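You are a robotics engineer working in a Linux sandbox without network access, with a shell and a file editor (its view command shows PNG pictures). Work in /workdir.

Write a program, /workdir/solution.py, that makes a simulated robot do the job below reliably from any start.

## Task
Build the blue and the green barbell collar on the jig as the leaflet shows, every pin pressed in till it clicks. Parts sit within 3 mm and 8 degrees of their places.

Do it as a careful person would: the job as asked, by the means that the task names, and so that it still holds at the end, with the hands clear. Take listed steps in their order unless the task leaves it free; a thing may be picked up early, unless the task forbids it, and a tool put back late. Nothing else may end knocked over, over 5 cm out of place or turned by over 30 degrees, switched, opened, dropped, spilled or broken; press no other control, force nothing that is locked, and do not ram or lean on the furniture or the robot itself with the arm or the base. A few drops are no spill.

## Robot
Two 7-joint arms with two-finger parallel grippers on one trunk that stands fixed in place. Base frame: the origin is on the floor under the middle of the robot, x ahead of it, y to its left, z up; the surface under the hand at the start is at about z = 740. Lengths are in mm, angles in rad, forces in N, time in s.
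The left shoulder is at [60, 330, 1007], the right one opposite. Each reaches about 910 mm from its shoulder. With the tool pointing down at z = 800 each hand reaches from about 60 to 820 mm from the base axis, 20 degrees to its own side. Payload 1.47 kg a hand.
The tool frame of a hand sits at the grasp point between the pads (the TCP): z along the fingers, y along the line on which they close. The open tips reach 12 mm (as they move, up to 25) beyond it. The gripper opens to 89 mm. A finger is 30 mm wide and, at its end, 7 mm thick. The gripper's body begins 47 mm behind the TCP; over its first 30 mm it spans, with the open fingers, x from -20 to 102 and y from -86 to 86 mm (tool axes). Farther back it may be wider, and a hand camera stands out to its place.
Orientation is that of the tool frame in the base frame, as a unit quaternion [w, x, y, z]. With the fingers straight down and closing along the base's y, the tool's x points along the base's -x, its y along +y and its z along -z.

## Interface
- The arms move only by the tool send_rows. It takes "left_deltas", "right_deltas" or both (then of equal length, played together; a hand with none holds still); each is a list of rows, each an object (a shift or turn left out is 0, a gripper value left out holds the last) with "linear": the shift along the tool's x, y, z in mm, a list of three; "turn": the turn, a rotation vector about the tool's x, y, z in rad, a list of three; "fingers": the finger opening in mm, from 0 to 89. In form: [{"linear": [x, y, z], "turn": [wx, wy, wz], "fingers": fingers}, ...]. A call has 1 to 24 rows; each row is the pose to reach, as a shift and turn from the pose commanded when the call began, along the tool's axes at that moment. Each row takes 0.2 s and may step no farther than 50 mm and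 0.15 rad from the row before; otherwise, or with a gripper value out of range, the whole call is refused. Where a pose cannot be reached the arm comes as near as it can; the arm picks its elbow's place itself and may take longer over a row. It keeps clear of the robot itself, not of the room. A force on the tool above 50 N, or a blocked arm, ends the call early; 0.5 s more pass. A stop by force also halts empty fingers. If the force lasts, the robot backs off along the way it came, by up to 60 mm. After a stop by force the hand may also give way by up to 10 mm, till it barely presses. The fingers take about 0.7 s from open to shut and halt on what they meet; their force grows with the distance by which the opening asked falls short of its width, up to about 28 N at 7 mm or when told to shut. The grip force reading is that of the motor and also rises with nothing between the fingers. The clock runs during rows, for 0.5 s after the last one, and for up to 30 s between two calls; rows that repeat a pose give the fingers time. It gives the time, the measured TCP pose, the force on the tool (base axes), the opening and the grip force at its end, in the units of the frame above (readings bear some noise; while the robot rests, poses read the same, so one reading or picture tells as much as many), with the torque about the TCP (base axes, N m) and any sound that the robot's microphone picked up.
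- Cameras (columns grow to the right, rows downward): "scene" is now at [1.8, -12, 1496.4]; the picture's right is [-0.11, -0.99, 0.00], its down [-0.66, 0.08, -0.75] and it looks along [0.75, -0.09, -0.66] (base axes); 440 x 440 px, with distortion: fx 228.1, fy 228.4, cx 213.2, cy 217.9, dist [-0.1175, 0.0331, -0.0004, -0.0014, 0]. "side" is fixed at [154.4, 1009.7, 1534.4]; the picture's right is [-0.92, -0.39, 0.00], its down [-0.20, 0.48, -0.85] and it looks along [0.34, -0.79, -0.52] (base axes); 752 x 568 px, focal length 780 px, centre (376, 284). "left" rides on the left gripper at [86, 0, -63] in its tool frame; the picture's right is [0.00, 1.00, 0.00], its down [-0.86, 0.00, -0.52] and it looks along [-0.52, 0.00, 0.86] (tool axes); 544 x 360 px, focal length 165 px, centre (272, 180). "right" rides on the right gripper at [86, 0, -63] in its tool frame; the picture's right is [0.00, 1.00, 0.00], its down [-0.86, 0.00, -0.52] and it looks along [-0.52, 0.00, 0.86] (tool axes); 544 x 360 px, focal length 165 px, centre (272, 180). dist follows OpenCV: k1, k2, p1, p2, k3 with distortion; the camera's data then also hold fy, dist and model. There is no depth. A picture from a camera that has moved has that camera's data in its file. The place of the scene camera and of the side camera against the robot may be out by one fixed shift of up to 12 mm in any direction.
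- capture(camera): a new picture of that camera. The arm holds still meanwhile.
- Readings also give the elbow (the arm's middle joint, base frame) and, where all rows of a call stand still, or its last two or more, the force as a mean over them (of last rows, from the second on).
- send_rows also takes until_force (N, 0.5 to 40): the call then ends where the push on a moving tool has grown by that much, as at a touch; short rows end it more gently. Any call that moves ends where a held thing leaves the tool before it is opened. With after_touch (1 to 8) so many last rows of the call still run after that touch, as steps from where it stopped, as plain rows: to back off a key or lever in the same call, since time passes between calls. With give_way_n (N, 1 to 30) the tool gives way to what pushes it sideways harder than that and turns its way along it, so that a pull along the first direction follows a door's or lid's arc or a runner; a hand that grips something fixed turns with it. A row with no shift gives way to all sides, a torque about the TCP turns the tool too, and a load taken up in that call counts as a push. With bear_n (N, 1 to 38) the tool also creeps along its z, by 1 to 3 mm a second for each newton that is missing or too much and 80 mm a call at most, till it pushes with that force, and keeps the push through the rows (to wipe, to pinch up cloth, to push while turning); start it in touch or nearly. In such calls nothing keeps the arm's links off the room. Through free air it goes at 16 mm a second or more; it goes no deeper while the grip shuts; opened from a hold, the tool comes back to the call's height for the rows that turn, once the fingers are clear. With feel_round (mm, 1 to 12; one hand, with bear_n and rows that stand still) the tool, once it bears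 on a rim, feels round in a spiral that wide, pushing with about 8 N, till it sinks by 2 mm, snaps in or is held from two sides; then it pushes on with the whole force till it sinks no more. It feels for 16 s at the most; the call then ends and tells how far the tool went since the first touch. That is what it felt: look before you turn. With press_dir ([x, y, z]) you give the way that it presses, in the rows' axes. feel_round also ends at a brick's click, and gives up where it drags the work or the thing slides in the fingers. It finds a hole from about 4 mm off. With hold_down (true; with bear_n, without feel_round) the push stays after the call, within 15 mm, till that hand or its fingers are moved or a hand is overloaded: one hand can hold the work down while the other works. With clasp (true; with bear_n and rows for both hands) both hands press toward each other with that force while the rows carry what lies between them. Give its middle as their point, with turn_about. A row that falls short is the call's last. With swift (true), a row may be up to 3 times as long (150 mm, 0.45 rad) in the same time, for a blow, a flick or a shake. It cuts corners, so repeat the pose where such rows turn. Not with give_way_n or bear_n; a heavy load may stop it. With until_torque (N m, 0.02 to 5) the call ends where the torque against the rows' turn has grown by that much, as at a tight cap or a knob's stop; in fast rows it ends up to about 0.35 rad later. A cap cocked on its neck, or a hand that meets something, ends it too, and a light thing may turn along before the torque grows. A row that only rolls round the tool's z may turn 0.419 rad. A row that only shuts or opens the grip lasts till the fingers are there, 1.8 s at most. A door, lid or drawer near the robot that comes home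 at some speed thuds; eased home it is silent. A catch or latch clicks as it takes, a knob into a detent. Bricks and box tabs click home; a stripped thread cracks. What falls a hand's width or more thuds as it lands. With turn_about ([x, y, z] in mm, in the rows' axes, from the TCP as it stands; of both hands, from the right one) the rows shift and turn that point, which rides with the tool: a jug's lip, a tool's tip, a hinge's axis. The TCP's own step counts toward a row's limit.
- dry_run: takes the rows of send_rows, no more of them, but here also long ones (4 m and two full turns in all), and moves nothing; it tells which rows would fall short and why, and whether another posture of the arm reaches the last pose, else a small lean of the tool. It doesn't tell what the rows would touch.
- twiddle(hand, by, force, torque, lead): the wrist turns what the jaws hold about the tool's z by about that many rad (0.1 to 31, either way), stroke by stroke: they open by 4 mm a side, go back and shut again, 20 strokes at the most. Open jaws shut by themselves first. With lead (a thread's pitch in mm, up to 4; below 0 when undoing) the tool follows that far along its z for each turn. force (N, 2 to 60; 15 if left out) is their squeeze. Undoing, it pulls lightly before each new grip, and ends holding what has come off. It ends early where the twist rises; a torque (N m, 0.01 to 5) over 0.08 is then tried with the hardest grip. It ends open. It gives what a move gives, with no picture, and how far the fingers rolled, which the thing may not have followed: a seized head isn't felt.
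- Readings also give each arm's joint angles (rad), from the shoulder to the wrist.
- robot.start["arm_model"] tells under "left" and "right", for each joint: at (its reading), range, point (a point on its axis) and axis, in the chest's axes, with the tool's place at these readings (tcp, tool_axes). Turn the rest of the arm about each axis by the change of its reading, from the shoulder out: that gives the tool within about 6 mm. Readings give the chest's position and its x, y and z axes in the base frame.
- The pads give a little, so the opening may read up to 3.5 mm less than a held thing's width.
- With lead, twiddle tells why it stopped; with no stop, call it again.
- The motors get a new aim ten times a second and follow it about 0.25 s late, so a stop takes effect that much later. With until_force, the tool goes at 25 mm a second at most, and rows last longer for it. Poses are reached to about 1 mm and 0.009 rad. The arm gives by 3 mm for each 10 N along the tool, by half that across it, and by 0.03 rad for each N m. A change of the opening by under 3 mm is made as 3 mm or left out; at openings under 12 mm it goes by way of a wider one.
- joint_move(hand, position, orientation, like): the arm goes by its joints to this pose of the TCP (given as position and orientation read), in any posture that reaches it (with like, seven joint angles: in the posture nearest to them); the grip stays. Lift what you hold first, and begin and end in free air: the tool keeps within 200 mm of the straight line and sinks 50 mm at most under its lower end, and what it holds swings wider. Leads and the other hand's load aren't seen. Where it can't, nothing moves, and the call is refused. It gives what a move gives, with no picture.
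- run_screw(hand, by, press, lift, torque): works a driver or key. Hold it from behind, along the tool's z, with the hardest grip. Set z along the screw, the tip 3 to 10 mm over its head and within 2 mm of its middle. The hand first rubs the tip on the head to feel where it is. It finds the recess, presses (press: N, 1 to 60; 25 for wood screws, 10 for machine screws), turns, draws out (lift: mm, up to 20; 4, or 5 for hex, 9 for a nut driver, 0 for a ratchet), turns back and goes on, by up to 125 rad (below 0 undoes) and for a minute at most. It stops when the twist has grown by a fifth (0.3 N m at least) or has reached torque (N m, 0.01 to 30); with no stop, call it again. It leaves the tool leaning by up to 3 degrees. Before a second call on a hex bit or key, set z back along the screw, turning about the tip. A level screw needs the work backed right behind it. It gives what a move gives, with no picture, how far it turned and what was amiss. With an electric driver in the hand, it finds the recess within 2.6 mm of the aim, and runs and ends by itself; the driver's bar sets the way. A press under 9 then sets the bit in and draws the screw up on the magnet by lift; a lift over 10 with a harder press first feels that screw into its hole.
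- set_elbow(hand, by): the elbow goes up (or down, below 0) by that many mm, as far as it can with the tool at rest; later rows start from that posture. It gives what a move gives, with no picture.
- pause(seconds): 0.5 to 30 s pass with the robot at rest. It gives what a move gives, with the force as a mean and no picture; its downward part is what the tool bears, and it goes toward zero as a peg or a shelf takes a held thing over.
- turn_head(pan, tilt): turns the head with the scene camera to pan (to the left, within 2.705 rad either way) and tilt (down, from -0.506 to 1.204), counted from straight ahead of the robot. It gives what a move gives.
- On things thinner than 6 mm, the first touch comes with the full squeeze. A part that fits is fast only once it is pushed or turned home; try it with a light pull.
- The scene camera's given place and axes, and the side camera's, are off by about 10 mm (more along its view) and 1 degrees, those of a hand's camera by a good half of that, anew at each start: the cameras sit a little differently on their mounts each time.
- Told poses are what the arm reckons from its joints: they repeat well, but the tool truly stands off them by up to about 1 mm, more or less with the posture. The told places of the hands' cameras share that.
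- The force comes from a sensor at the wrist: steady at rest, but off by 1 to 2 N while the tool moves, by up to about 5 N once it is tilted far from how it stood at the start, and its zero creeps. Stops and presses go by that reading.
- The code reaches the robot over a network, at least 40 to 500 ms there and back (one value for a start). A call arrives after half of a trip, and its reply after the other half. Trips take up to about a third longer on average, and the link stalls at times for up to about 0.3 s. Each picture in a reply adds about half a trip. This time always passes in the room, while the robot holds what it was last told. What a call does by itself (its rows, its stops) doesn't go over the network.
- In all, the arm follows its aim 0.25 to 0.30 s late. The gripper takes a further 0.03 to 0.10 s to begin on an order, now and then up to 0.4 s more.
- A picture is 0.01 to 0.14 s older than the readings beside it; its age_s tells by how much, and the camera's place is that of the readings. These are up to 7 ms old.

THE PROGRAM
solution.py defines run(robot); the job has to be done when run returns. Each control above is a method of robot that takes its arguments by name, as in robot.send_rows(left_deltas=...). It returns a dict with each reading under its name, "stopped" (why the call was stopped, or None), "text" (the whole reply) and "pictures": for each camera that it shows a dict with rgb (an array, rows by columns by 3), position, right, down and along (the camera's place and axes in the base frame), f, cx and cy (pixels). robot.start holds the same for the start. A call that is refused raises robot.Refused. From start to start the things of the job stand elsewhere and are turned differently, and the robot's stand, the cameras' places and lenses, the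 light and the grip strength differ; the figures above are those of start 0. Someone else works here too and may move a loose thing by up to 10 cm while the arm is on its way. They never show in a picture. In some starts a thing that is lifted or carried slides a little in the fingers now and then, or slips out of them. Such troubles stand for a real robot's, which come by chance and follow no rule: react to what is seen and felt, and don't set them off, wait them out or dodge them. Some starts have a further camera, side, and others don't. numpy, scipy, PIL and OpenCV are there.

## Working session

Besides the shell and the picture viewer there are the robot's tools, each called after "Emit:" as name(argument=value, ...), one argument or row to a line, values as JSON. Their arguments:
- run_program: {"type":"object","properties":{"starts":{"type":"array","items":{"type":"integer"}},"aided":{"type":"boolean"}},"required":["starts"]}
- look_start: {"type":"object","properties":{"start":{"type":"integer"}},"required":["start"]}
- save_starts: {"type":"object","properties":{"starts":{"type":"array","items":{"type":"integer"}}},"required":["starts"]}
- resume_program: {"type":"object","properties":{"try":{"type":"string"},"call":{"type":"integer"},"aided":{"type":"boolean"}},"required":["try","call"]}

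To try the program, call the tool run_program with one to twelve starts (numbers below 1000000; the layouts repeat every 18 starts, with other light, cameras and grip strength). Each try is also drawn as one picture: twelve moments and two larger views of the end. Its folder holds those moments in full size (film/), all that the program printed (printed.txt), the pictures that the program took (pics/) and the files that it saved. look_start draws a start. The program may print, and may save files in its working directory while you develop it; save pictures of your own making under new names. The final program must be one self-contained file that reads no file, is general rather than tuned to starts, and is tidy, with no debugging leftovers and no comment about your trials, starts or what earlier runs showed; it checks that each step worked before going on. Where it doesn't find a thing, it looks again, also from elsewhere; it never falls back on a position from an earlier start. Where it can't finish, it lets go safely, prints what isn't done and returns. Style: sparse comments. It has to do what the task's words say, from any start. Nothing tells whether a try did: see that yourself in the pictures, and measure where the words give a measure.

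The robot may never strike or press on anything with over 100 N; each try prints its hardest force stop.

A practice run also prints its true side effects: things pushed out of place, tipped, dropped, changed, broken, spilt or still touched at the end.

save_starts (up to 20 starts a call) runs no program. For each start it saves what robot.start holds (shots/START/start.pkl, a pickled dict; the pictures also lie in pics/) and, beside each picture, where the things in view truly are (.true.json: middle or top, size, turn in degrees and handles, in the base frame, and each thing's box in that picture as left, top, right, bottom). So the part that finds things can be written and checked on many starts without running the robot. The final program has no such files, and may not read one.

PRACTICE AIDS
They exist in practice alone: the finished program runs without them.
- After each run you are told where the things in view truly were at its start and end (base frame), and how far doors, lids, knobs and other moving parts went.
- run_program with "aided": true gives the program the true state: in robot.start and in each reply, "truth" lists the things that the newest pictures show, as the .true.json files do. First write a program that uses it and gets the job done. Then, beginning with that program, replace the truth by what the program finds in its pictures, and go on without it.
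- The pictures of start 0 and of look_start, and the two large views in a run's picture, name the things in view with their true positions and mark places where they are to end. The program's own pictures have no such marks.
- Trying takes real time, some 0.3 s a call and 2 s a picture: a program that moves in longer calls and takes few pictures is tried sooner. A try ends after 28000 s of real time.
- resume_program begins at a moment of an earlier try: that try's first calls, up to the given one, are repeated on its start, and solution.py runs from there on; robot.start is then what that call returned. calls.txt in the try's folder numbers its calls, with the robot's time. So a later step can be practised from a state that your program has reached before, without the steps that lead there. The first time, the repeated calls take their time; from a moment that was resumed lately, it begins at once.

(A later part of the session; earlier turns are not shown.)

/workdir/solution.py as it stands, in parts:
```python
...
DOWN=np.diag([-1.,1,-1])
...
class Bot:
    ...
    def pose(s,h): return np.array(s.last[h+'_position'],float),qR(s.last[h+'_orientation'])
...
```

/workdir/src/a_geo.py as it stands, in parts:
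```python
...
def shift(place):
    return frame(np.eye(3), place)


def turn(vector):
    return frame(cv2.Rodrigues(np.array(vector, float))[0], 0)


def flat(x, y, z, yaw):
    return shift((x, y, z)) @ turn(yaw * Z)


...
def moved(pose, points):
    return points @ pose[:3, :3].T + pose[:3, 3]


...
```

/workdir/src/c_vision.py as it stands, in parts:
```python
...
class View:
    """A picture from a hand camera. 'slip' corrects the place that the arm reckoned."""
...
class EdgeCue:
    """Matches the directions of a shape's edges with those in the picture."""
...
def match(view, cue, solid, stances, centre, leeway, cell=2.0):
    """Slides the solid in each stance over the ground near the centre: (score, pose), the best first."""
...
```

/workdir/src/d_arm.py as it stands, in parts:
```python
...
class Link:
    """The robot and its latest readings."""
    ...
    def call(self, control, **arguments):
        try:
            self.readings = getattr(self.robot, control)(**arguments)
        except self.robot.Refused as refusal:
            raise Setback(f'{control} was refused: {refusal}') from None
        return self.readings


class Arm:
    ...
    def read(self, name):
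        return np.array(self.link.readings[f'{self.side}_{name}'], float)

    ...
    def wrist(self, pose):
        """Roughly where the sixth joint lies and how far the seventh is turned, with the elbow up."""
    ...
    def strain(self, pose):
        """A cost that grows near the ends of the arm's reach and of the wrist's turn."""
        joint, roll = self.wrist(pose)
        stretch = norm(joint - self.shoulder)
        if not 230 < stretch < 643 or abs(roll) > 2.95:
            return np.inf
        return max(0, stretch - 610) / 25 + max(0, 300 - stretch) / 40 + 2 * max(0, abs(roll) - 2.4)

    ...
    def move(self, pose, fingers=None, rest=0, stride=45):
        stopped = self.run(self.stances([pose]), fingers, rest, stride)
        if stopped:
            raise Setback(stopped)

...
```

```bash
cd /workdir && cat > dev/build.py <<'E'
# python dev/build.py [extra dev files...]  -> solution.py
import sys,glob
s=''.join(open(f).read() for f in sorted(glob.glob('/workdir/src/[a-z]_*.py')))
for f in sys.argv[1:]: s+='\n\n'+open(f).read()
open('/workdir/solution.py','w').write(s); compile(s,'solution.py','exec'); print(len(s.splitlines()),'lines')
E
cat > dev/e4.py <<'E'
import pickle
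def gaze(target,distance,yaw,pitch):
    R=turn(yaw*Z)@DOWN@turn(pitch*Y)
    return shift(target)@R@shift(-(CAMERA[:3,3]+distance*np.array([-np.sin(.35),0,np.cos(.35)])))
def run(robot):
    L=Link(robot); arms=[Arm(L,h) for h in ('left','right')]; shots=[]
    v=View(arms[0],robot.start['pictures']['left'],arms[0].gap)
    J=match(v,EdgeCue(),SOLIDS['jig'],[flat(0,0,748,rad(d-90)) for d in range(-21,22,3)],np.array([600,-50]),250,4)[0][1]
    def park(a): a.move(flat(330,a.sign*430,1000,a.sign*rad(80))@DOWN)
    def see(a,tag,t,dist,psi,pitch):
        t=moved(J,np.array([-a.sign*t[0],t[1],-8.])); d=t-a.shoulder
        for k in range(6):
            P=gaze(t,dist+k*10,np.arctan2(d[1],d[0])+a.sign*rad(psi),rad(pitch-k*6*np.cos(rad(psi))))
            if a.strain(P)<9: break
        else: print('skip',tag); return
        a.move(P,rest=2)
        e=a.pose[:3,3]-P[:3,3]
        pic=robot.capture(camera=a.side)['pictures'][a.side]; w=View(a,pic,a.gap)
        print(a.side,tag,k,np.round(P[:3,3]),'err',np.round(e,1),'cam-read',np.round(w.told[:3,3]-a.read('position'),2),'roll',round(a.wrist(P)[1],2),a.read('joint angles'))
        shots.append((tag,a.side,pic,a.gap))
    park(arms[1])
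    for a in arms:
        for t,d,psi,p in (((60,-70),250,40,0),((70,-40),200,110,20),((0,-110),220,180,-10),((40,-130),200,250,20),((20,-60),210,320,0),((70,-10),160,260,10),((60,-100),200,100,-15)):
            see(a,'cal',t,d,psi,p)
        for t,d,psi,p in (((80,60),210,35,5),((290,70),210,35,0),((310,-70),200,60,15),((290,-210),200,60,15),((80,-220),200,60,15)):
            see(a,'survey',t,d,psi,p)
        park(a)
    pickle.dump((robot.start,shots),open('shots.pkl','wb'))
E
python dev/build.py dev/e4.py
```

```text
660 lines
```

Emit:
run_program(
  starts=[1],
)

```text
start 1: the program ran to its end; ended at 84 s after 53 calls; force stops 0; side effects: none; picture: runs/006_start1/film.png
truly, at the start (base frame, mm): hinge jaw middle [715.0, 119.0, 760.0], turned 76.0 degrees; catch jaw middle [623.0, 103.0, 760.0], turned -127.0 degrees; lever jaw middle [492.0, 144.0, 760.0], turned -30.0 degrees; locking lever middle [541.0, 250.0, 750.0], turned 0.0 degrees; rubber pad middle [487.0, 12.0, 760.0], turned 0.0 degrees; rubber pad middle [487.0, -34.0, 760.0], turned 0.0 degrees; rubber pad middle [487.0, -80.0, 760.0], turned 0.0 degrees; hinge jaw middle [565.0, -367.0, 760.0], turned -144.0 degrees; catch jaw middle [795.0, -462.0, 760.0], turned -147.0 degrees; lever jaw middle [750.0, -347.0, 760.0], turned 55.0 degrees; locking lever middle [615.0, -461.0, 750.0], turned -177.0 degrees; rubber pad middle [487.0, -126.0, 760.0], turned 0.0 degrees; rubber pad middle [487.0, -172.0, 760.0], turned 0.0 degrees; rubber pad middle [487.0, -218.0, 760.0], turned 0.0 degrees; hinge pin middle [670.0, -260.0, 745.0], turned 40.0 degrees; hinge pin middle [687.0, 244.0, 745.0], turned 78.0 degrees
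truly, at the end (base frame, mm): hinge jaw middle [715.0, 119.0, 760.0], turned 76.0 degrees; catch jaw middle [623.0, 103.0, 760.0], turned -127.0 degrees; lever jaw middle [492.0, 144.0, 760.0], turned -30.0 degrees; locking lever middle [541.0, 250.0, 750.0], turned 0.0 degrees; rubber pad middle [487.0, 12.0, 760.0], turned 0.0 degrees; rubber pad middle [487.0, -34.0, 760.0], turned 0.0 degrees; rubber pad middle [487.0, -80.0, 760.0], turned 0.0 degrees; hinge jaw middle [565.0, -367.0, 760.0], turned -144.0 degrees; catch jaw middle [795.0, -462.0, 760.0], turned -147.0 degrees; lever jaw middle [750.0, -347.0, 760.0], turned 55.0 degrees; locking lever middle [615.0, -461.0, 750.0], turned -177.0 degrees; rubber pad middle [487.0, -126.0, 760.0], turned 0.0 degrees; rubber pad middle [487.0, -172.0, 760.0], turned 0.0 degrees; rubber pad middle [487.0, -218.0, 760.0], turned 0.0 degrees; hinge pin middle [670.0, -260.0, 745.0], turned 40.0 degrees; hinge pin middle [687.0, 244.0, 745.0], turned 78.0 degrees
6 [ 0.878  0.82  -0.246  1.162 -0.077  1.234 -1.285]
left survey 4 [708. -36. 907.] err [-0.9 -0.2 -0. ] cam-read [-0.41 -0.3   0.47] roll -2.51 [ 0.571  0.96  -0.023  0.834 -0.155  1.159 -2.402]
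left survey 1 [759. 179. 884.] err [0.8 0.4 1.1] cam-read [-0.63 -0.32  0.55] roll -2.54 [ 0.253  0.969 -0.056  0.838 -0.007  1.264 -2.515]
left survey 0 [654. 236. 856.] err [-0.4  0.  -0.3] cam-read [-0.42 -0.29  0.67] roll -2.2 [ 0.091  0.688 -0.014  1.37   0.225  1.262 -2.332]
left survey 0 [518. 212. 856.] err [-0.   0.  -0.5] cam-read [-0.39 -0.37  0.46] roll -2.28 [ 0.173  0.265 -0.003  2.025  0.234  1.026 -2.407]
left survey 0 [517. -14. 856.] err [-0.7 -0.6 -0.2] cam-read [-0.25 -0.06  0.61] roll -2.22 [ 0.456  0.588  0.147  1.543  0.134  1.187 -2.293]
right cal 0 [ 621. -170.  912.] err [-0.9  0.4  0.6] cam-read [-0.49 -0.58 -0.43] roll -2.44 [ 2.592 -0.723 -2.03   1.606 -0.672  1.243 -2.039]
right cal 0 [ 645. -239.  852.] err [-0.3  0.3  0.1] cam-read [-0.6  -0.55 -0.55] roll -1.46 [ 2.405 -0.747 -2.183  1.754 -0.326  0.864 -1.208]
right cal 0 [ 594. -104.  884.] err [ 0.3 -0.3  0.1] cam-read [-0.06 -0.43 -0.53] roll 0.0 [ 2.934 -0.789 -2.244  1.408 -0.567  1.41   0.328]
right cal 0 [ 523. -104.  852.] err [-0.3  0.3  0.1] cam-read [-0.47 -0.57 -0.62] roll 1.54 [ 2.793 -0.501 -2.112  2.023 -0.923  1.052  2.059]
right cal 0 [ 638. -118.  875.] err [-0.  -0.3  1. ] cam-read [-0.58 -0.47 -0.58] roll 2.46 [ 2.887 -0.75  -2.299  1.489 -0.592  1.166  2.794]
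right cal 0 [ 662. -138.  821.] err [ 0.4 -0.1 -0. ] cam-read [-0.4  -0.82 -0.54] roll 1.52 [ 2.927 -0.897 -2.297  1.435 -0.883  1.189  1.984]
right cal 0 [ 589. -155.  865.] err [-0.2 -0.4  0.1] cam-read [-0.23 -0.25 -0.61] roll -1.28 [ 2.646 -0.916 -1.868  1.669 -1.087  1.477 -0.684]
right survey 2 [ 745. -188.  893.] err [ 0.4  0.9 -0.4] cam-read [-0.45 -0.33 -0.53] roll -2.53 [ 2.873 -1.208 -1.85   0.915 -1.189  1.541 -2.136]
right survey 1 [ 759. -399.  884.] err [-0.  -0.3  0.4] cam-read [-0.27 -0.23 -0.82] roll -2.53 [ 2.571 -1.216 -1.864  0.916 -1.189  1.522 -2.142]
right survey 0 [ 638. -466.  856.] err [-0.5  0.8 -0.2] cam-read [-0.3  -0.67 -0.8 ] roll -2.2 [ 2.054 -1.197 -1.768  1.379 -0.906  1.496 -1.723]
right survey 0 [ 498. -446.  856.] err [-0.2 -0.6 -0.1] cam-read [-0.28 -0.47 -0.82] roll -2.3 [ 1.545 -1.108 -1.587  2.032 -0.892  1.361 -1.6  ]
right survey 0 [ 508. -223.  856.] err [ 0.1 -0.5  0.5] cam-read [-0.42 -0.43 -0.68] roll -2.29 [ 2.063 -1.107 -1.599  2.002 -0.885  1.363 -1.609]
```

```bash
cd /workdir && head -9 runs/006_start1/printed.txt; python - <<'E'
s=open('dev/e4.py').read()
s=s.replace("    def park(a): a.move(flat(330,a.sign*430,1000,a.sign*rad(80))@DOWN)\n","""    def park(a): a.move(flat(350,a.sign*430,1000,a.sign*rad(80))@DOWN)
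    def reset(a):
        P=flat(400,a.sign*380,1030,a.sign*rad(80))@DOWN; q=Rotation.from_matrix(P[:3,:3]).as_quat()
        r=L.call('joint_move',hand=a.side,position=P[:3,3].tolist(),orientation=[q[3],*q[:3]],like=[-.15,-.35,0,2.3,0,1.2,-1.9])
        print('reset',r['clock'],r['stopped'],a.read('joint angles'),a.pose[:3,3]-P[:3,3],a.read('elbow'))
""").replace("    park(arms[1])\n","    reset(arms[1]); reset(arms[0])\n")
open('dev/e4.py','w').write(s)
E
python dev/build.py dev/e4.py
```

```text
left cal 0 [621. -50. 912.] err [ 0.3 -0.1  0.5] cam-read [-0.55  0.07  0.13] roll -2.44 [ 0.555  0.82   0.073  1.    -0.052  1.319 -2.421]
left cal 0 [663.  18. 852.] err [-0.4 -0.1 -0.5] cam-read [-0.15  0.05  0.33] roll -1.36 [ 0.387  0.806 -0.019  1.241  0.407  1.077 -1.6  ]
left cal 1 [ 583. -112.  893.] err [ 0.4  0.2 -0.4] cam-read [-0.49 -0.4   0.64] roll 0.0 [ 0.806  1.033 -0.288  0.688  0.239  1.513 -0.072]
left cal 0 [ 510. -101.  852.] err [-0.4  0.5  0.9] cam-read [-0.08 -0.65  0.33] roll 1.43 [ 1.445  0.728 -0.738  1.613  0.157  0.885  1.311]
left cal 1 [630. -89. 884.] err [ 0.2 -0.  -1.2] cam-read [-0.37 -0.39  0.6 ] roll 2.45 [ 0.911  1.037 -0.684  0.855  0.648  1.358  2.211]
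left cal 0 [651. -75. 821.] err [ 0.2 -0.3 -0.1] cam-read [-0.62 -0.29  0.75] roll 1.44 [ 0.881  1.182 -0.607  0.742  0.4    1.297  1.374]
left cal 0 [584. -64. 865.] err [0.6 0.2 0. ] cam-read [-0.57 -0.43  0.66] roll -1.36 [ 0.878  0.82  -0.246  1.162 -0.077  1.234 -1.285]
left survey 4 [708. -36. 907.] err [-0.9 -0.2 -0. ] cam-read [-0.41 -0.3   0.47] roll -2.51 [ 0.571  0.96  -0.023  0.834 -0.155  1.159 -2.402]
left survey 1 [759. 179. 884.] err [0.8 0.4 1.1] cam-read [-0.63 -0.32  0.55] roll -2.54 [ 0.253  0.969 -0.056  0.838 -0.007  1.264 -2.515]
664 lines
```

Emit:
run_program(
  starts=[5,7,9,13],
)

```text
start 5: the program ran to its end; ended at 102 s after 54 calls; force stops 0; side effects: none; picture: runs/007_start5/film.png
truly, at the start (base frame, mm): hinge jaw middle [441.0, 163.0, 760.0], turned 56.0 degrees; catch jaw middle [711.0, 250.0, 760.0], turned 18.0 degrees; lever jaw middle [572.0, 273.0, 760.0], turned 124.0 degrees; locking lever middle [583.0, 184.0, 750.0], turned -5.0 degrees; rubber pad middle [437.0, 12.0, 760.0], turned 0.0 degrees; rubber pad middle [437.0, -34.0, 760.0], turned 0.0 degrees; rubber pad middle [437.0, -80.0, 760.0], turned 0.0 degrees; hinge jaw middle [705.0, -443.0, 760.0], turned 8.0 degrees; catch jaw middle [614.0, -281.0, 760.0], turned -160.0 degrees; lever jaw middle [419.0, -459.0, 760.0], turned -157.0 degrees; locking lever middle [389.0, -324.0, 750.0], turned -42.0 degrees; rubber pad middle [437.0, -126.0, 760.0], turned 0.0 degrees; rubber pad middle [437.0, -172.0, 760.0], turned 0.0 degrees; rubber pad middle [437.0, -218.0, 760.0], turned 0.0 degrees; hinge pin middle [477.0, -283.0, 745.0], turned -15.0 degrees; hinge pin middle [376.0, 14.0, 745.0], turned -179.0 degrees
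truly, at the end (base frame, mm): hinge jaw middle [441.0, 163.0, 760.0], turned 56.0 degrees; catch jaw middle [711.0, 250.0, 760.0], turned 18.0 degrees; lever jaw middle [572.0, 273.0, 760.0], turned 124.0 degrees; locking lever middle [583.0, 184.0, 750.0], turned -5.0 degrees; rubber pad middle [437.0, 12.0, 760.0], turned 0.0 degrees; rubber pad middle [437.0, -34.0, 760.0], turned 0.0 degrees; rubber pad middle [437.0, -80.0, 760.0], turned 0.0 degrees; hinge jaw middle [705.0, -443.0, 760.0], turned 8.0 degrees; catch jaw middle [614.0, -281.0, 760.0], turned -160.0 degrees; lever jaw middle [419.0, -459.0, 760.0], turned -157.0 degrees; locking lever middle [389.0, -324.0, 750.0], turned -42.0 degrees; rubber pad middle [437.0, -126.0, 760.0], turned 0.0 degrees; rubber pad middle [437.0, -172.0, 760.0], turned 0.0 degrees; rubber pad middle [437.0, -218.0, 760.0], turned 0.0 degrees; hinge pin middle [477.0, -283.0, 745.0], turned -15.0 degrees; hinge pin middle [376.0, 14.0, 745.0], turned -179.0 degrees
2 [ 0.682  0.613  0.138  1.487 -0.365  1.147 -1.107]
left survey 2 [685. -27. 893.] err [-0.6  0.9  0.1] cam-read [-0.44 -0.59  0.27] roll -2.54 [ 0.407  1.03   0.328  0.731 -0.339  1.353 -2.405]
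left survey 0 [714. 189. 875.] err [ 0.8 -0.4 -0.2] cam-read [-0.44 -0.44  0.62] roll -2.54 [ 0.028  0.822  0.309  1.136 -0.239  1.218 -2.431]
left survey 0 [595. 239. 856.] err [ 0.1  0.1 -0.3] cam-read [-0.19 -0.41  0.24] roll -2.24 [-0.166  0.497  0.305  1.709  0.07   1.114 -2.264]
left survey 0 [460. 214. 856.] err [-0.2 -0.4 -0.2] cam-read [-0.22 -0.31  0.75] roll -2.32 [-0.194  0.113  0.391  2.239  0.187  0.981 -2.398]
left survey 0 [458. -14. 856.] err [-0.3 -0.2  0.5] cam-read [-0.15  0.02  0.56] roll -2.25 [ 0.162  0.487  0.546  1.787 -0.042  1.089 -2.19 ]
right cal 0 [ 561. -166.  912.] err [ 0.3  0.4 -0.2] cam-read [-0.86 -0.96 -0.68] roll -2.44 [ 0.168  0.244  0.161  1.902 -0.045  0.995 -2.414]
right cal 0 [ 587. -235.  852.] err [-0.7 -0.3  0.1] cam-read [-0.66 -0.53 -0.21] roll -1.52 [ 0.012  0.332  0.056  1.995  0.452  0.82  -1.751]
right cal 0 [ 534. -100.  884.] err [ 0.2 -0.3  0.1] cam-read [-0.31 -0.24 -0.59] roll 0.0 [ 0.515  0.405 -0.073  1.724  0.026  1.189 -0.017]
right cal 0 [ 460. -102.  852.] err [ 0.2  0.1 -0. ] cam-read [-0.6  -0.05 -0.55] roll 1.59 [ 0.862  0.129 -0.225  2.278 -0.468  0.756  1.813]
right cal 0 [ 577. -114.  875.] err [ 0.1  0.4 -0.7] cam-read [-0.57 -0.46 -0.37] roll 2.46 [ 0.663  0.415 -0.304  1.791  0.147  0.962  2.361]
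right cal 0 [ 601. -134.  821.] err [ 0.3 -0.5  0.7] cam-read [-0.52 -0.41 -0.22] roll 1.56 [ 0.585  0.525 -0.209  1.785 -0.098  0.836  1.597]
right cal 0 [ 528. -151.  865.] err [-0.5 -0.1 -0.8] cam-read [-0.63 -0.17 -0.23] roll -1.24 [ 0.258  0.286  0.216  1.988 -0.368  0.988 -1.042]
right survey 0 [ 715. -196.  873.] err [ 0.1 -0.5  1.2] cam-read [-0.91 -0.43 -0.66] roll -2.55 [-0.005  0.915  0.372  0.981 -0.248  1.361 -2.454]
right survey 0 [ 711. -405.  875.] err [-0.8  0.4 -0.9] cam-read [-0.54  0.06 -0.28] roll -2.54 [-0.283  0.74   0.25   1.269 -0.178  1.148 -2.452]
right survey 0 [ 578. -462.  856.] err [0.2 0.6 0.9] cam-read [-0.53 -0.88 -0.48] roll -2.25 [-0.525  0.466  0.232  1.742  0.11   1.112 -2.286]
right survey 0 [ 437. -443.  856.] err [-0.1 -0.6  0.1] cam-read [-0.73 -0.64 -0.23] roll -2.33 [-0.611  0.04   0.227  2.32   0.22   0.972 -2.44 ]
right survey 0 [ 450. -216.  856.] err [0.5 0.6 0.8] cam-read [-0.49 -0.9  -0.44] roll -2.33 [-0.293  0.084  0.489  2.274  0.192  0.976 -2.409]

start 7: the program ran to its end; ended at 93 s after 54 calls; force stops 0; side effects: none; picture: runs/007_start7/film.png
truly, at the start (base frame, mm): hinge jaw middle [682.0, 255.0, 760.0], turned -178.0 degrees; catch jaw middle [678.0, 175.0, 760.0], turned 32.0 degrees; lever jaw middle [746.0, 344.0, 760.0], turned -56.0 degrees; locking lever middle [620.0, 340.0, 750.0], turned 119.0 degrees; rubber pad middle [487.0, 112.0, 760.0], turned 0.0 degrees; rubber pad middle [487.0, 66.0, 760.0], turned 0.0 degrees; rubber pad middle [487.0, 20.0, 760.0], turned 0.0 degrees; hinge jaw middle [673.0, -238.0, 760.0], turned -134.0 degrees; catch jaw middle [798.0, -380.0, 760.0], turned 89.0 degrees; lever jaw middle [575.0, -164.0, 760.0], turned -168.0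 degrees; locking lever middle [600.0, -337.0, 750.0], turned 175.0 degrees; rubber pad middle [487.0, -26.0, 760.0], turned 0.0 degrees; rubber pad middle [487.0, -72.0, 760.0], turned 0.0 degrees; rubber pad middle [487.0, -118.0, 760.0], turned 0.0 degrees; hinge pin middle [831.0, 243.0, 745.0], turned 149.0 degrees; hinge pin middle [715.0, -155.0, 745.0], turned -109.0 degrees
truly, at the end (base frame, mm): hinge jaw middle [682.0, 255.0, 760.0], turned -178.0 degrees; catch jaw middle [678.0, 175.0, 760.0], turned 32.0 degrees; lever jaw middle [746.0, 344.0, 760.0], turned -56.0 degrees; locking lever middle [620.0, 340.0, 750.0], turned 119.0 degrees; rubber pad middle [487.0, 112.0, 760.0], turned 0.0 degrees; rubber pad middle [487.0, 66.0, 760.0], turned 0.0 degrees; rubber pad middle [487.0, 20.0, 760.0], turned 0.0 degrees; hinge jaw middle [673.0, -238.0, 760.0], turned -134.0 degrees; catch jaw middle [798.0, -380.0, 760.0], turned 89.0 degrees; lever jaw middle [575.0, -164.0, 760.0], turned -168.0 degrees; locking lever middle [600.0, -337.0, 750.0], turned 175.0 degrees; rubber pad middle [487.0, -26.0, 760.0], turned 0.0 degrees; rubber pad middle [487.0, -72.0, 760.0], turned 0.0 degrees; rubber pad middle [487.0, -118.0, 760.0], turned 0.0 degrees; hinge pin middle [831.0, 243.0, 745.0], turned 149.0 degrees; hinge pin middle [715.0, -155.0, 745.0], turned -109.0 degrees
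.08 -1.18  0.19] roll -1.3 [ 0.527  0.541  0.094  1.599 -0.342  1.107 -1.096]
left survey 2 [729.  77. 893.] err [ 0.6 -0.8 -0.6] cam-read [-0.46 -0.94  0.05] roll -2.54 [ 0.253  0.998  0.298  0.787 -0.307  1.319 -2.417]
left survey 0 [757. 295. 875.] err [-0.6  0.5  0.2] cam-read [-0.43 -1.2   0.31] roll -2.54 [-0.065  0.984  0.257  0.84  -0.22   1.346 -2.459]
left survey 0 [631. 350. 856.] err [-0.4 -0.2  0.1] cam-read [-0.03 -0.96  0.29] roll -2.22 [-0.309  0.588  0.253  1.56   0.075  1.169 -2.257]
left survey 0 [494. 328. 856.] err [ 0.2 -0.3 -0.7] cam-read [-0.08 -1.04  0.23] roll -2.31 [-0.38   0.162  0.305  2.176  0.182  0.984 -2.388]
left survey 0 [498. 101. 856.] err [ 0.5 -0.7  0.4] cam-read [-0.63 -0.57  0.37] roll -2.27 [-0.059  0.377  0.506  1.925  0.031  1.047 -2.25 ]
right cal 0 [605. -62. 912.] err [ 0.7 -1.1 -1.1] cam-read [ 0.14 -1.06 -0.76] roll -2.44 [ 0.251  0.529  0.265  1.501 -0.15   1.134 -2.351]
right cal 0 [ 639. -131.  852.] err [ 0.2  0.1 -1. ] cam-read [ 0.18 -0.87 -0.59] roll -1.44 [ 0.082  0.569  0.176  1.651  0.319  0.899 -1.613]
right cal 0 [577.   6. 884.] err [-0.4 -0.2  0.9] cam-read [ 0.12 -0.83 -0.8 ] roll 0.0 [ 0.634  0.742 -0.089  1.19   0.058  1.389 -0.033]
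right cal 0 [499.  -4. 852.] err [0.2 0.6 0.3] cam-read [ 0.05 -1.08 -0.84] roll 1.51 [ 1.187  0.407 -0.478  1.955 -0.227  0.789  1.593]
right cal 0 [620.  -9. 875.] err [-0.2 -0.1 -0.2] cam-read [ 0.03 -0.91 -0.46] roll 2.46 [ 0.848  0.747 -0.489  1.316  0.358  1.166  2.265]
right cal 0 [639. -33. 821.] err [ 0.2 -0.3  0.1] cam-read [ 0.07 -0.72 -0.51] roll 1.51 [ 0.791  0.798 -0.375  1.377  0.106  0.991  1.459]
right cal 0 [570. -47. 865.] err [0.3 0.5 0. ] cam-read [-0.15 -0.9  -0.68] roll -1.3 [ 0.522  0.539  0.094  1.602 -0.342  1.108 -1.101]
right survey 2 [729. -81. 893.] err [-0.1 -0.3 -0.3] cam-read [-0.18 -0.63 -1.1 ] roll -2.53 [ 0.241  0.983  0.298  0.813 -0.304  1.312 -2.414]
right survey 0 [ 757. -299.  875.] err [-0.  -0.   0.5] cam-read [ 0.53 -0.19 -0.51] roll -2.54 [-0.07   0.972  0.255  0.86  -0.22   1.33  -2.459]
right survey 0 [ 631. -354.  856.] err [-0.2  0.9 -0.4] cam-read [ 0.28 -0.68 -0.93] roll -2.22 [-0.314  0.59   0.251  1.557  0.079  1.173 -2.251]
right survey 0 [ 493. -332.  856.] err [-0.2 -0.3 -0.6] cam-read [ 0.23 -1.19 -0.6 ] roll -2.31 [-0.389  0.161  0.302  2.178  0.182  0.986 -2.389]
right survey 0 [ 498. -105.  856.] err [0.1 0.8 0.5] cam-read [ 0.13 -1.06 -1.09] roll -2.27 [-0.068  0.367  0.506  1.937  0.033  1.04  -2.253]

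start 9: the program ran to its end; ended at 88 s after 54 calls; force stops 0; side effects: none; picture: runs/007_start9/film.png
truly, at the start (base frame, mm): hinge jaw middle [577.0, 77.0, 760.0], turned 90.0 degrees; catch jaw middle [478.0, 200.0, 760.0], turned 142.0 degrees; lever jaw middle [677.0, 191.0, 760.0], turned 166.0 degrees; locking lever middle [851.0, 311.0, 750.0], turned 33.0 degrees; rubber pad middle [487.0, 112.0, 760.0], turned 0.0 degrees; rubber pad middle [487.0, 66.0, 760.0], turned 0.0 degrees; rubber pad middle [487.0, 20.0, 760.0], turned 0.0 degrees; hinge jaw middle [689.0, -186.0, 760.0], turned -27.0 degrees; catch jaw middle [588.0, -247.0, 760.0], turned -11.0 degrees; lever jaw middle [575.0, -362.0, 760.0], turned 34.0 degrees; locking lever middle [488.0, -210.0, 750.0], turned 63.0 degrees; rubber pad middle [487.0, -26.0, 760.0], turned 0.0 degrees; rubber pad middle [487.0, -72.0, 760.0], turned 0.0 degrees; rubber pad middle [487.0, -118.0, 760.0], turned 0.0 degrees; hinge pin middle [726.0, 321.0, 745.0], turned -64.0 degrees; hinge pin middle [577.0, -77.0, 745.0], turned 125.0 degrees
truly, at the end (base frame, mm): hinge jaw middle [577.0, 77.0, 760.0], turned 90.0 degrees; catch jaw middle [478.0, 200.0, 760.0], turned 142.0 degrees; lever jaw middle [677.0, 191.0, 760.0], turned 166.0 degrees; locking lever middle [851.0, 311.0, 750.0], turned 33.0 degrees; rubber pad middle [487.0, 112.0, 760.0], turned 0.0 degrees; rubber pad middle [487.0, 66.0, 760.0], turned 0.0 degrees; rubber pad middle [487.0, 20.0, 760.0], turned 0.0 degrees; hinge jaw middle [689.0, -186.0, 760.0], turned -27.0 degrees; catch jaw middle [588.0, -247.0, 760.0], turned -11.0 degrees; lever jaw middle [575.0, -362.0, 760.0], turned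 34.0 degrees; locking lever middle [488.0, -210.0, 750.0], turned 63.0 degrees; rubber pad middle [487.0, -26.0, 760.0], turned 0.0 degrees; rubber pad middle [487.0, -72.0, 760.0], turned 0.0 degrees; rubber pad middle [487.0, -118.0, 760.0], turned 0.0 degrees; hinge pin middle [726.0, 321.0, 745.0], turned -64.0 degrees; hinge pin middle [577.0, -77.0, 745.0], turned 125.0 degrees
 0.6] cam-read [ 0.13 -0.02  0.54] roll -1.3 [ 0.529  0.553  0.098  1.578 -0.335  1.121 -1.11 ]
left survey 2 [729.  73. 893.] err [-0.3 -0.6 -0.1] cam-read [0.4  0.55 0.76] roll -2.54 [ 0.258  1.     0.3    0.782 -0.307  1.323 -2.417]
left survey 0 [757. 291. 875.] err [-0.6 -0.   0.2] cam-read [ 0.2  -0.05  0.54] roll -2.54 [-0.063  0.969  0.258  0.869 -0.222  1.321 -2.456]
left survey 0 [631. 346. 856.] err [ 0.4 -0.  -0.2] cam-read [0.26 0.02 0.64] roll -2.22 [-0.3    0.588  0.251  1.557  0.075  1.169 -2.255]
left survey 0 [494. 324. 856.] err [-0.2 -0.1  0.8] cam-read [0.46 0.23 0.33] roll -2.31 [-0.37   0.166  0.304  2.168  0.178  0.998 -2.384]
left survey 0 [499.  96. 856.] err [ 0.4 -0.5  0.5] cam-read [0.42 0.41 0.55] roll -2.27 [-0.051  0.382  0.504  1.918  0.033  1.047 -2.251]
right cal 0 [605. -66. 912.] err [0.2 1.2 1.4] cam-read [ 0.55  0.11 -0.78] roll -2.44 [ 0.25   0.515  0.26   1.515 -0.14   1.124 -2.354]
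right cal 0 [ 639. -135.  852.] err [-0.1 -0.7 -0.1] cam-read [ 0.67 -0.02 -0.39] roll -1.45 [ 0.08   0.565  0.168  1.649  0.325  0.911 -1.621]
right cal 0 [577.   2. 884.] err [ 0.1 -0.3 -0.1] cam-read [ 0.44  0.55 -0.38] roll 0.0 [ 0.632  0.728 -0.096  1.215  0.061  1.372 -0.033]
right cal 0 [499.  -8. 852.] err [0.2 0.3 0.1] cam-read [ 0.42  0.6  -0.55] roll 1.51 [ 1.197  0.401 -0.492  1.967 -0.23   0.78   1.592]
right cal 0 [620. -13. 875.] err [-0.2 -0.2 -0.3] cam-read [ 0.27  0.01 -0.51] roll 2.46 [ 0.855  0.742 -0.501  1.328  0.361  1.162  2.264]
right cal 0 [640. -37. 821.] err [-0.2  0.6  0.3] cam-read [ 0.61  0.22 -0.3 ] roll 1.51 [ 0.792  0.794 -0.382  1.382  0.115  0.991  1.456]
right cal 0 [570. -51. 865.] err [ 0.8 -0.2 -0.2] cam-read [ 0.47  0.6  -0.27] roll -1.3 [ 0.515  0.532  0.091  1.613 -0.332  1.101 -1.107]
right survey 2 [729. -85. 893.] err [-0.5 -0.2  0.2] cam-read [ 0.47  0.35 -0.48] roll -2.53 [ 0.237  0.967  0.291  0.838 -0.3    1.302 -2.407]
right survey 0 [ 757. -304.  875.] err [ 0.2 -0.5  0.4] cam-read [ 0.36  0.52 -0.23] roll -2.54 [-0.073  0.974  0.248  0.855 -0.215  1.332 -2.461]
right survey 0 [ 630. -358.  856.] err [0.1 0.2 0.3] cam-read [ 0.56  0.57 -0.77] roll -2.22 [-0.316  0.585  0.243  1.562  0.08   1.166 -2.26 ]
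right survey 0 [ 493. -337.  856.] err [0.1 0.3 0. ] cam-read [ 0.32  0.27 -0.36] roll -2.31 [-0.386  0.164  0.29   2.171  0.18   0.997 -2.389]
right survey 0 [ 498. -109.  856.] err [0.8 0.6 0.4] cam-read [ 0.63  0.01 -0.18] roll -2.27 [-0.07   0.361  0.496  1.943  0.044  1.04  -2.257]

start 13: the program ran to its end; ended at 94 s after 54 calls; force stops 0; side effects: none; picture: runs/007_start13/film.png
truly, at the start (base frame, mm): hinge jaw middle [512.0, 63.0, 760.0], turned -122.0 degrees; catch jaw middle [374.0, 185.0, 760.0], turned 110.0 degrees; lever jaw middle [663.0, 210.0, 760.0], turned 56.0 degrees; locking lever middle [382.0, 52.0, 750.0], turned 175.0 degrees; rubber pad middle [337.0, -38.0, 760.0], turned 0.0 degrees; rubber pad middle [337.0, -84.0, 760.0], turned 0.0 degrees; rubber pad middle [337.0, -130.0, 760.0], turned 0.0 degrees; hinge jaw middle [627.0, -502.0, 760.0], turned 5.0 degrees; catch jaw middle [508.0, -366.0, 760.0], turned 118.0 degrees; lever jaw middle [471.0, -481.0, 760.0], turned 21.0 degrees; locking lever middle [375.0, -483.0, 750.0], turned 58.0 degrees; rubber pad middle [337.0, -176.0, 760.0], turned 0.0 degrees; rubber pad middle [337.0, -222.0, 760.0], turned 0.0 degrees; rubber pad middle [337.0, -268.0, 760.0], turned 0.0 degrees; hinge pin middle [588.0, 5.0, 745.0], turned 25.0 degrees; hinge pin middle [319.0, -388.0, 745.0], turned -1.0 degrees
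truly, at the end (base frame, mm): hinge jaw middle [512.0, 63.0, 760.0], turned -122.0 degrees; catch jaw middle [374.0, 185.0, 760.0], turned 110.0 degrees; lever jaw middle [663.0, 210.0, 760.0], turned 56.0 degrees; locking lever middle [382.0, 52.0, 750.0], turned 175.0 degrees; rubber pad middle [337.0, -38.0, 760.0], turned 0.0 degrees; rubber pad middle [337.0, -84.0, 760.0], turned 0.0 degrees; rubber pad middle [337.0, -130.0, 760.0], turned 0.0 degrees; hinge jaw middle [627.0, -502.0, 760.0], turned 5.0 degrees; catch jaw middle [508.0, -366.0, 760.0], turned 118.0 degrees; lever jaw middle [471.0, -481.0, 760.0], turned 21.0 degrees; locking lever middle [375.0, -483.0, 750.0], turned 58.0 degrees; rubber pad middle [337.0, -176.0, 760.0], turned 0.0 degrees; rubber pad middle [337.0, -222.0, 760.0], turned 0.0 degrees; rubber pad middle [337.0, -268.0, 760.0], turned 0.0 degrees; hinge pin middle [588.0, 5.0, 745.0], turned 25.0 degrees; hinge pin middle [319.0, -388.0, 745.0], turned -1.0 degrees
 0.78] roll -1.29 [ 0.771  0.496  0.264  1.686 -0.426  1.098 -1.038]
left survey 0 [608. -83. 873.] err [ 0.3 -0.9  0.1] cam-read [0.11 0.03 0.29] roll -2.54 [ 0.478  1.051  0.398  0.738 -0.293  1.461 -2.466]
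left survey 0 [606. 131. 875.] err [-0.8  0.   0.2] cam-read [0.43 0.14 0.73] roll -2.54 [ 0.03   0.49   0.38   1.689 -0.206  1.007 -2.414]
left survey 0 [493. 176. 856.] err [ 0.3 -0.7 -0.6] cam-read [0.63 0.42 0.75] roll -2.29 [-0.133  0.25   0.408  2.075  0.124  1.005 -2.328]
left survey 0 [359. 146. 856.] err [ 0.   0.6 -0.2] cam-read [0.68 0.69 0.61] roll -2.36 [-0.063 -0.106  0.508  2.468  0.29   0.969 -2.522]
left survey 0 [352. -82. 856.] err [ 0.2 -0.1  0. ] cam-read [0.11 0.23 0.3 ] roll -2.26 [ 0.288  0.445  0.656  1.883 -0.063  1.059 -2.182]
right cal 0 [ 453. -222.  912.] err [-0.6  0.3  0.3] cam-read [ 0.35  0.73 -0.94] roll -2.44 [ 0.175 -0.141  0.093  2.361  0.016  0.918 -2.457]
right cal 0 [ 475. -291.  852.] err [-0.  -0.2  0.1] cam-read [ 0.48  0.43 -0.69] roll -1.63 [ 0.023  0.005 -0.066  2.421  0.52   0.761 -1.88 ]
right cal 0 [ 426. -156.  884.] err [-0.7 -0.1 -0.8] cam-read [ 0.85  0.56 -0.66] roll 0.0 [ 0.234  0.024  0.213  2.241 -0.007  1.051  0.003]
right cal 0 [ 354. -157.  852.] err [-0.1  0.2  0.2] cam-read [ 0.41  0.66 -0.67] roll 1.71 [ 0.209 -0.271  0.499  2.684 -0.337  0.716  1.812]
right cal 0 [ 470. -170.  875.] err [0.4 0.7 0.4] cam-read [ 0.49  0.37 -0.74] roll 2.46 [ 0.014  0.031  0.363  2.292 -0.021  0.82   2.477]
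right cal 0 [ 495. -189.  821.] err [-0.2 -0.1  0.3] cam-read [ 0.36  0.7  -0.77] roll 1.63 [ 0.019  0.202  0.354  2.271 -0.37   0.714  1.838]
right cal 0 [ 421. -207.  865.] err [ 0.3 -0.  -0.9] cam-read [ 0.87  0.83 -0.89] roll -1.18 [-0.016 -0.084  0.464  2.442 -0.279  0.88  -1.051]
right survey 0 [ 606. -253.  873.] err [-0.  -0.1 -0.4] cam-read [ 0.38  0.6  -0.56] roll -2.57 [-0.3    0.466  0.494  1.749 -0.187  1.058 -2.445]
right survey 0 [ 602. -462.  875.] err [-0.5  0.3  1.5] cam-read [ 0.66  0.72 -0.53] roll -2.55 [-0.527  0.403  0.328  1.805 -0.157  0.962 -2.44 ]
right survey 0 [ 461. -521.  856.] err [ 0.7  0.  -1. ] cam-read [ 0.82  0.8  -0.65] roll -2.3 [-0.761  0.194  0.236  2.135  0.19   0.997 -2.384]
right survey 0 [ 316. -501.  856.] err [-0.3 -0.2  0.1] cam-read [ 0.67  0.75 -0.77] roll -2.39 [-0.831 -0.234  0.129  2.608  0.253  0.967 -2.522]
right survey 0 [ 340. -274.  856.] err [0.6 0.3 0.2] cam-read [ 0.67  0.61 -1.  ] roll -2.41 [-0.387 -0.335  0.463  2.665  0.384  1.016 -2.642]
```

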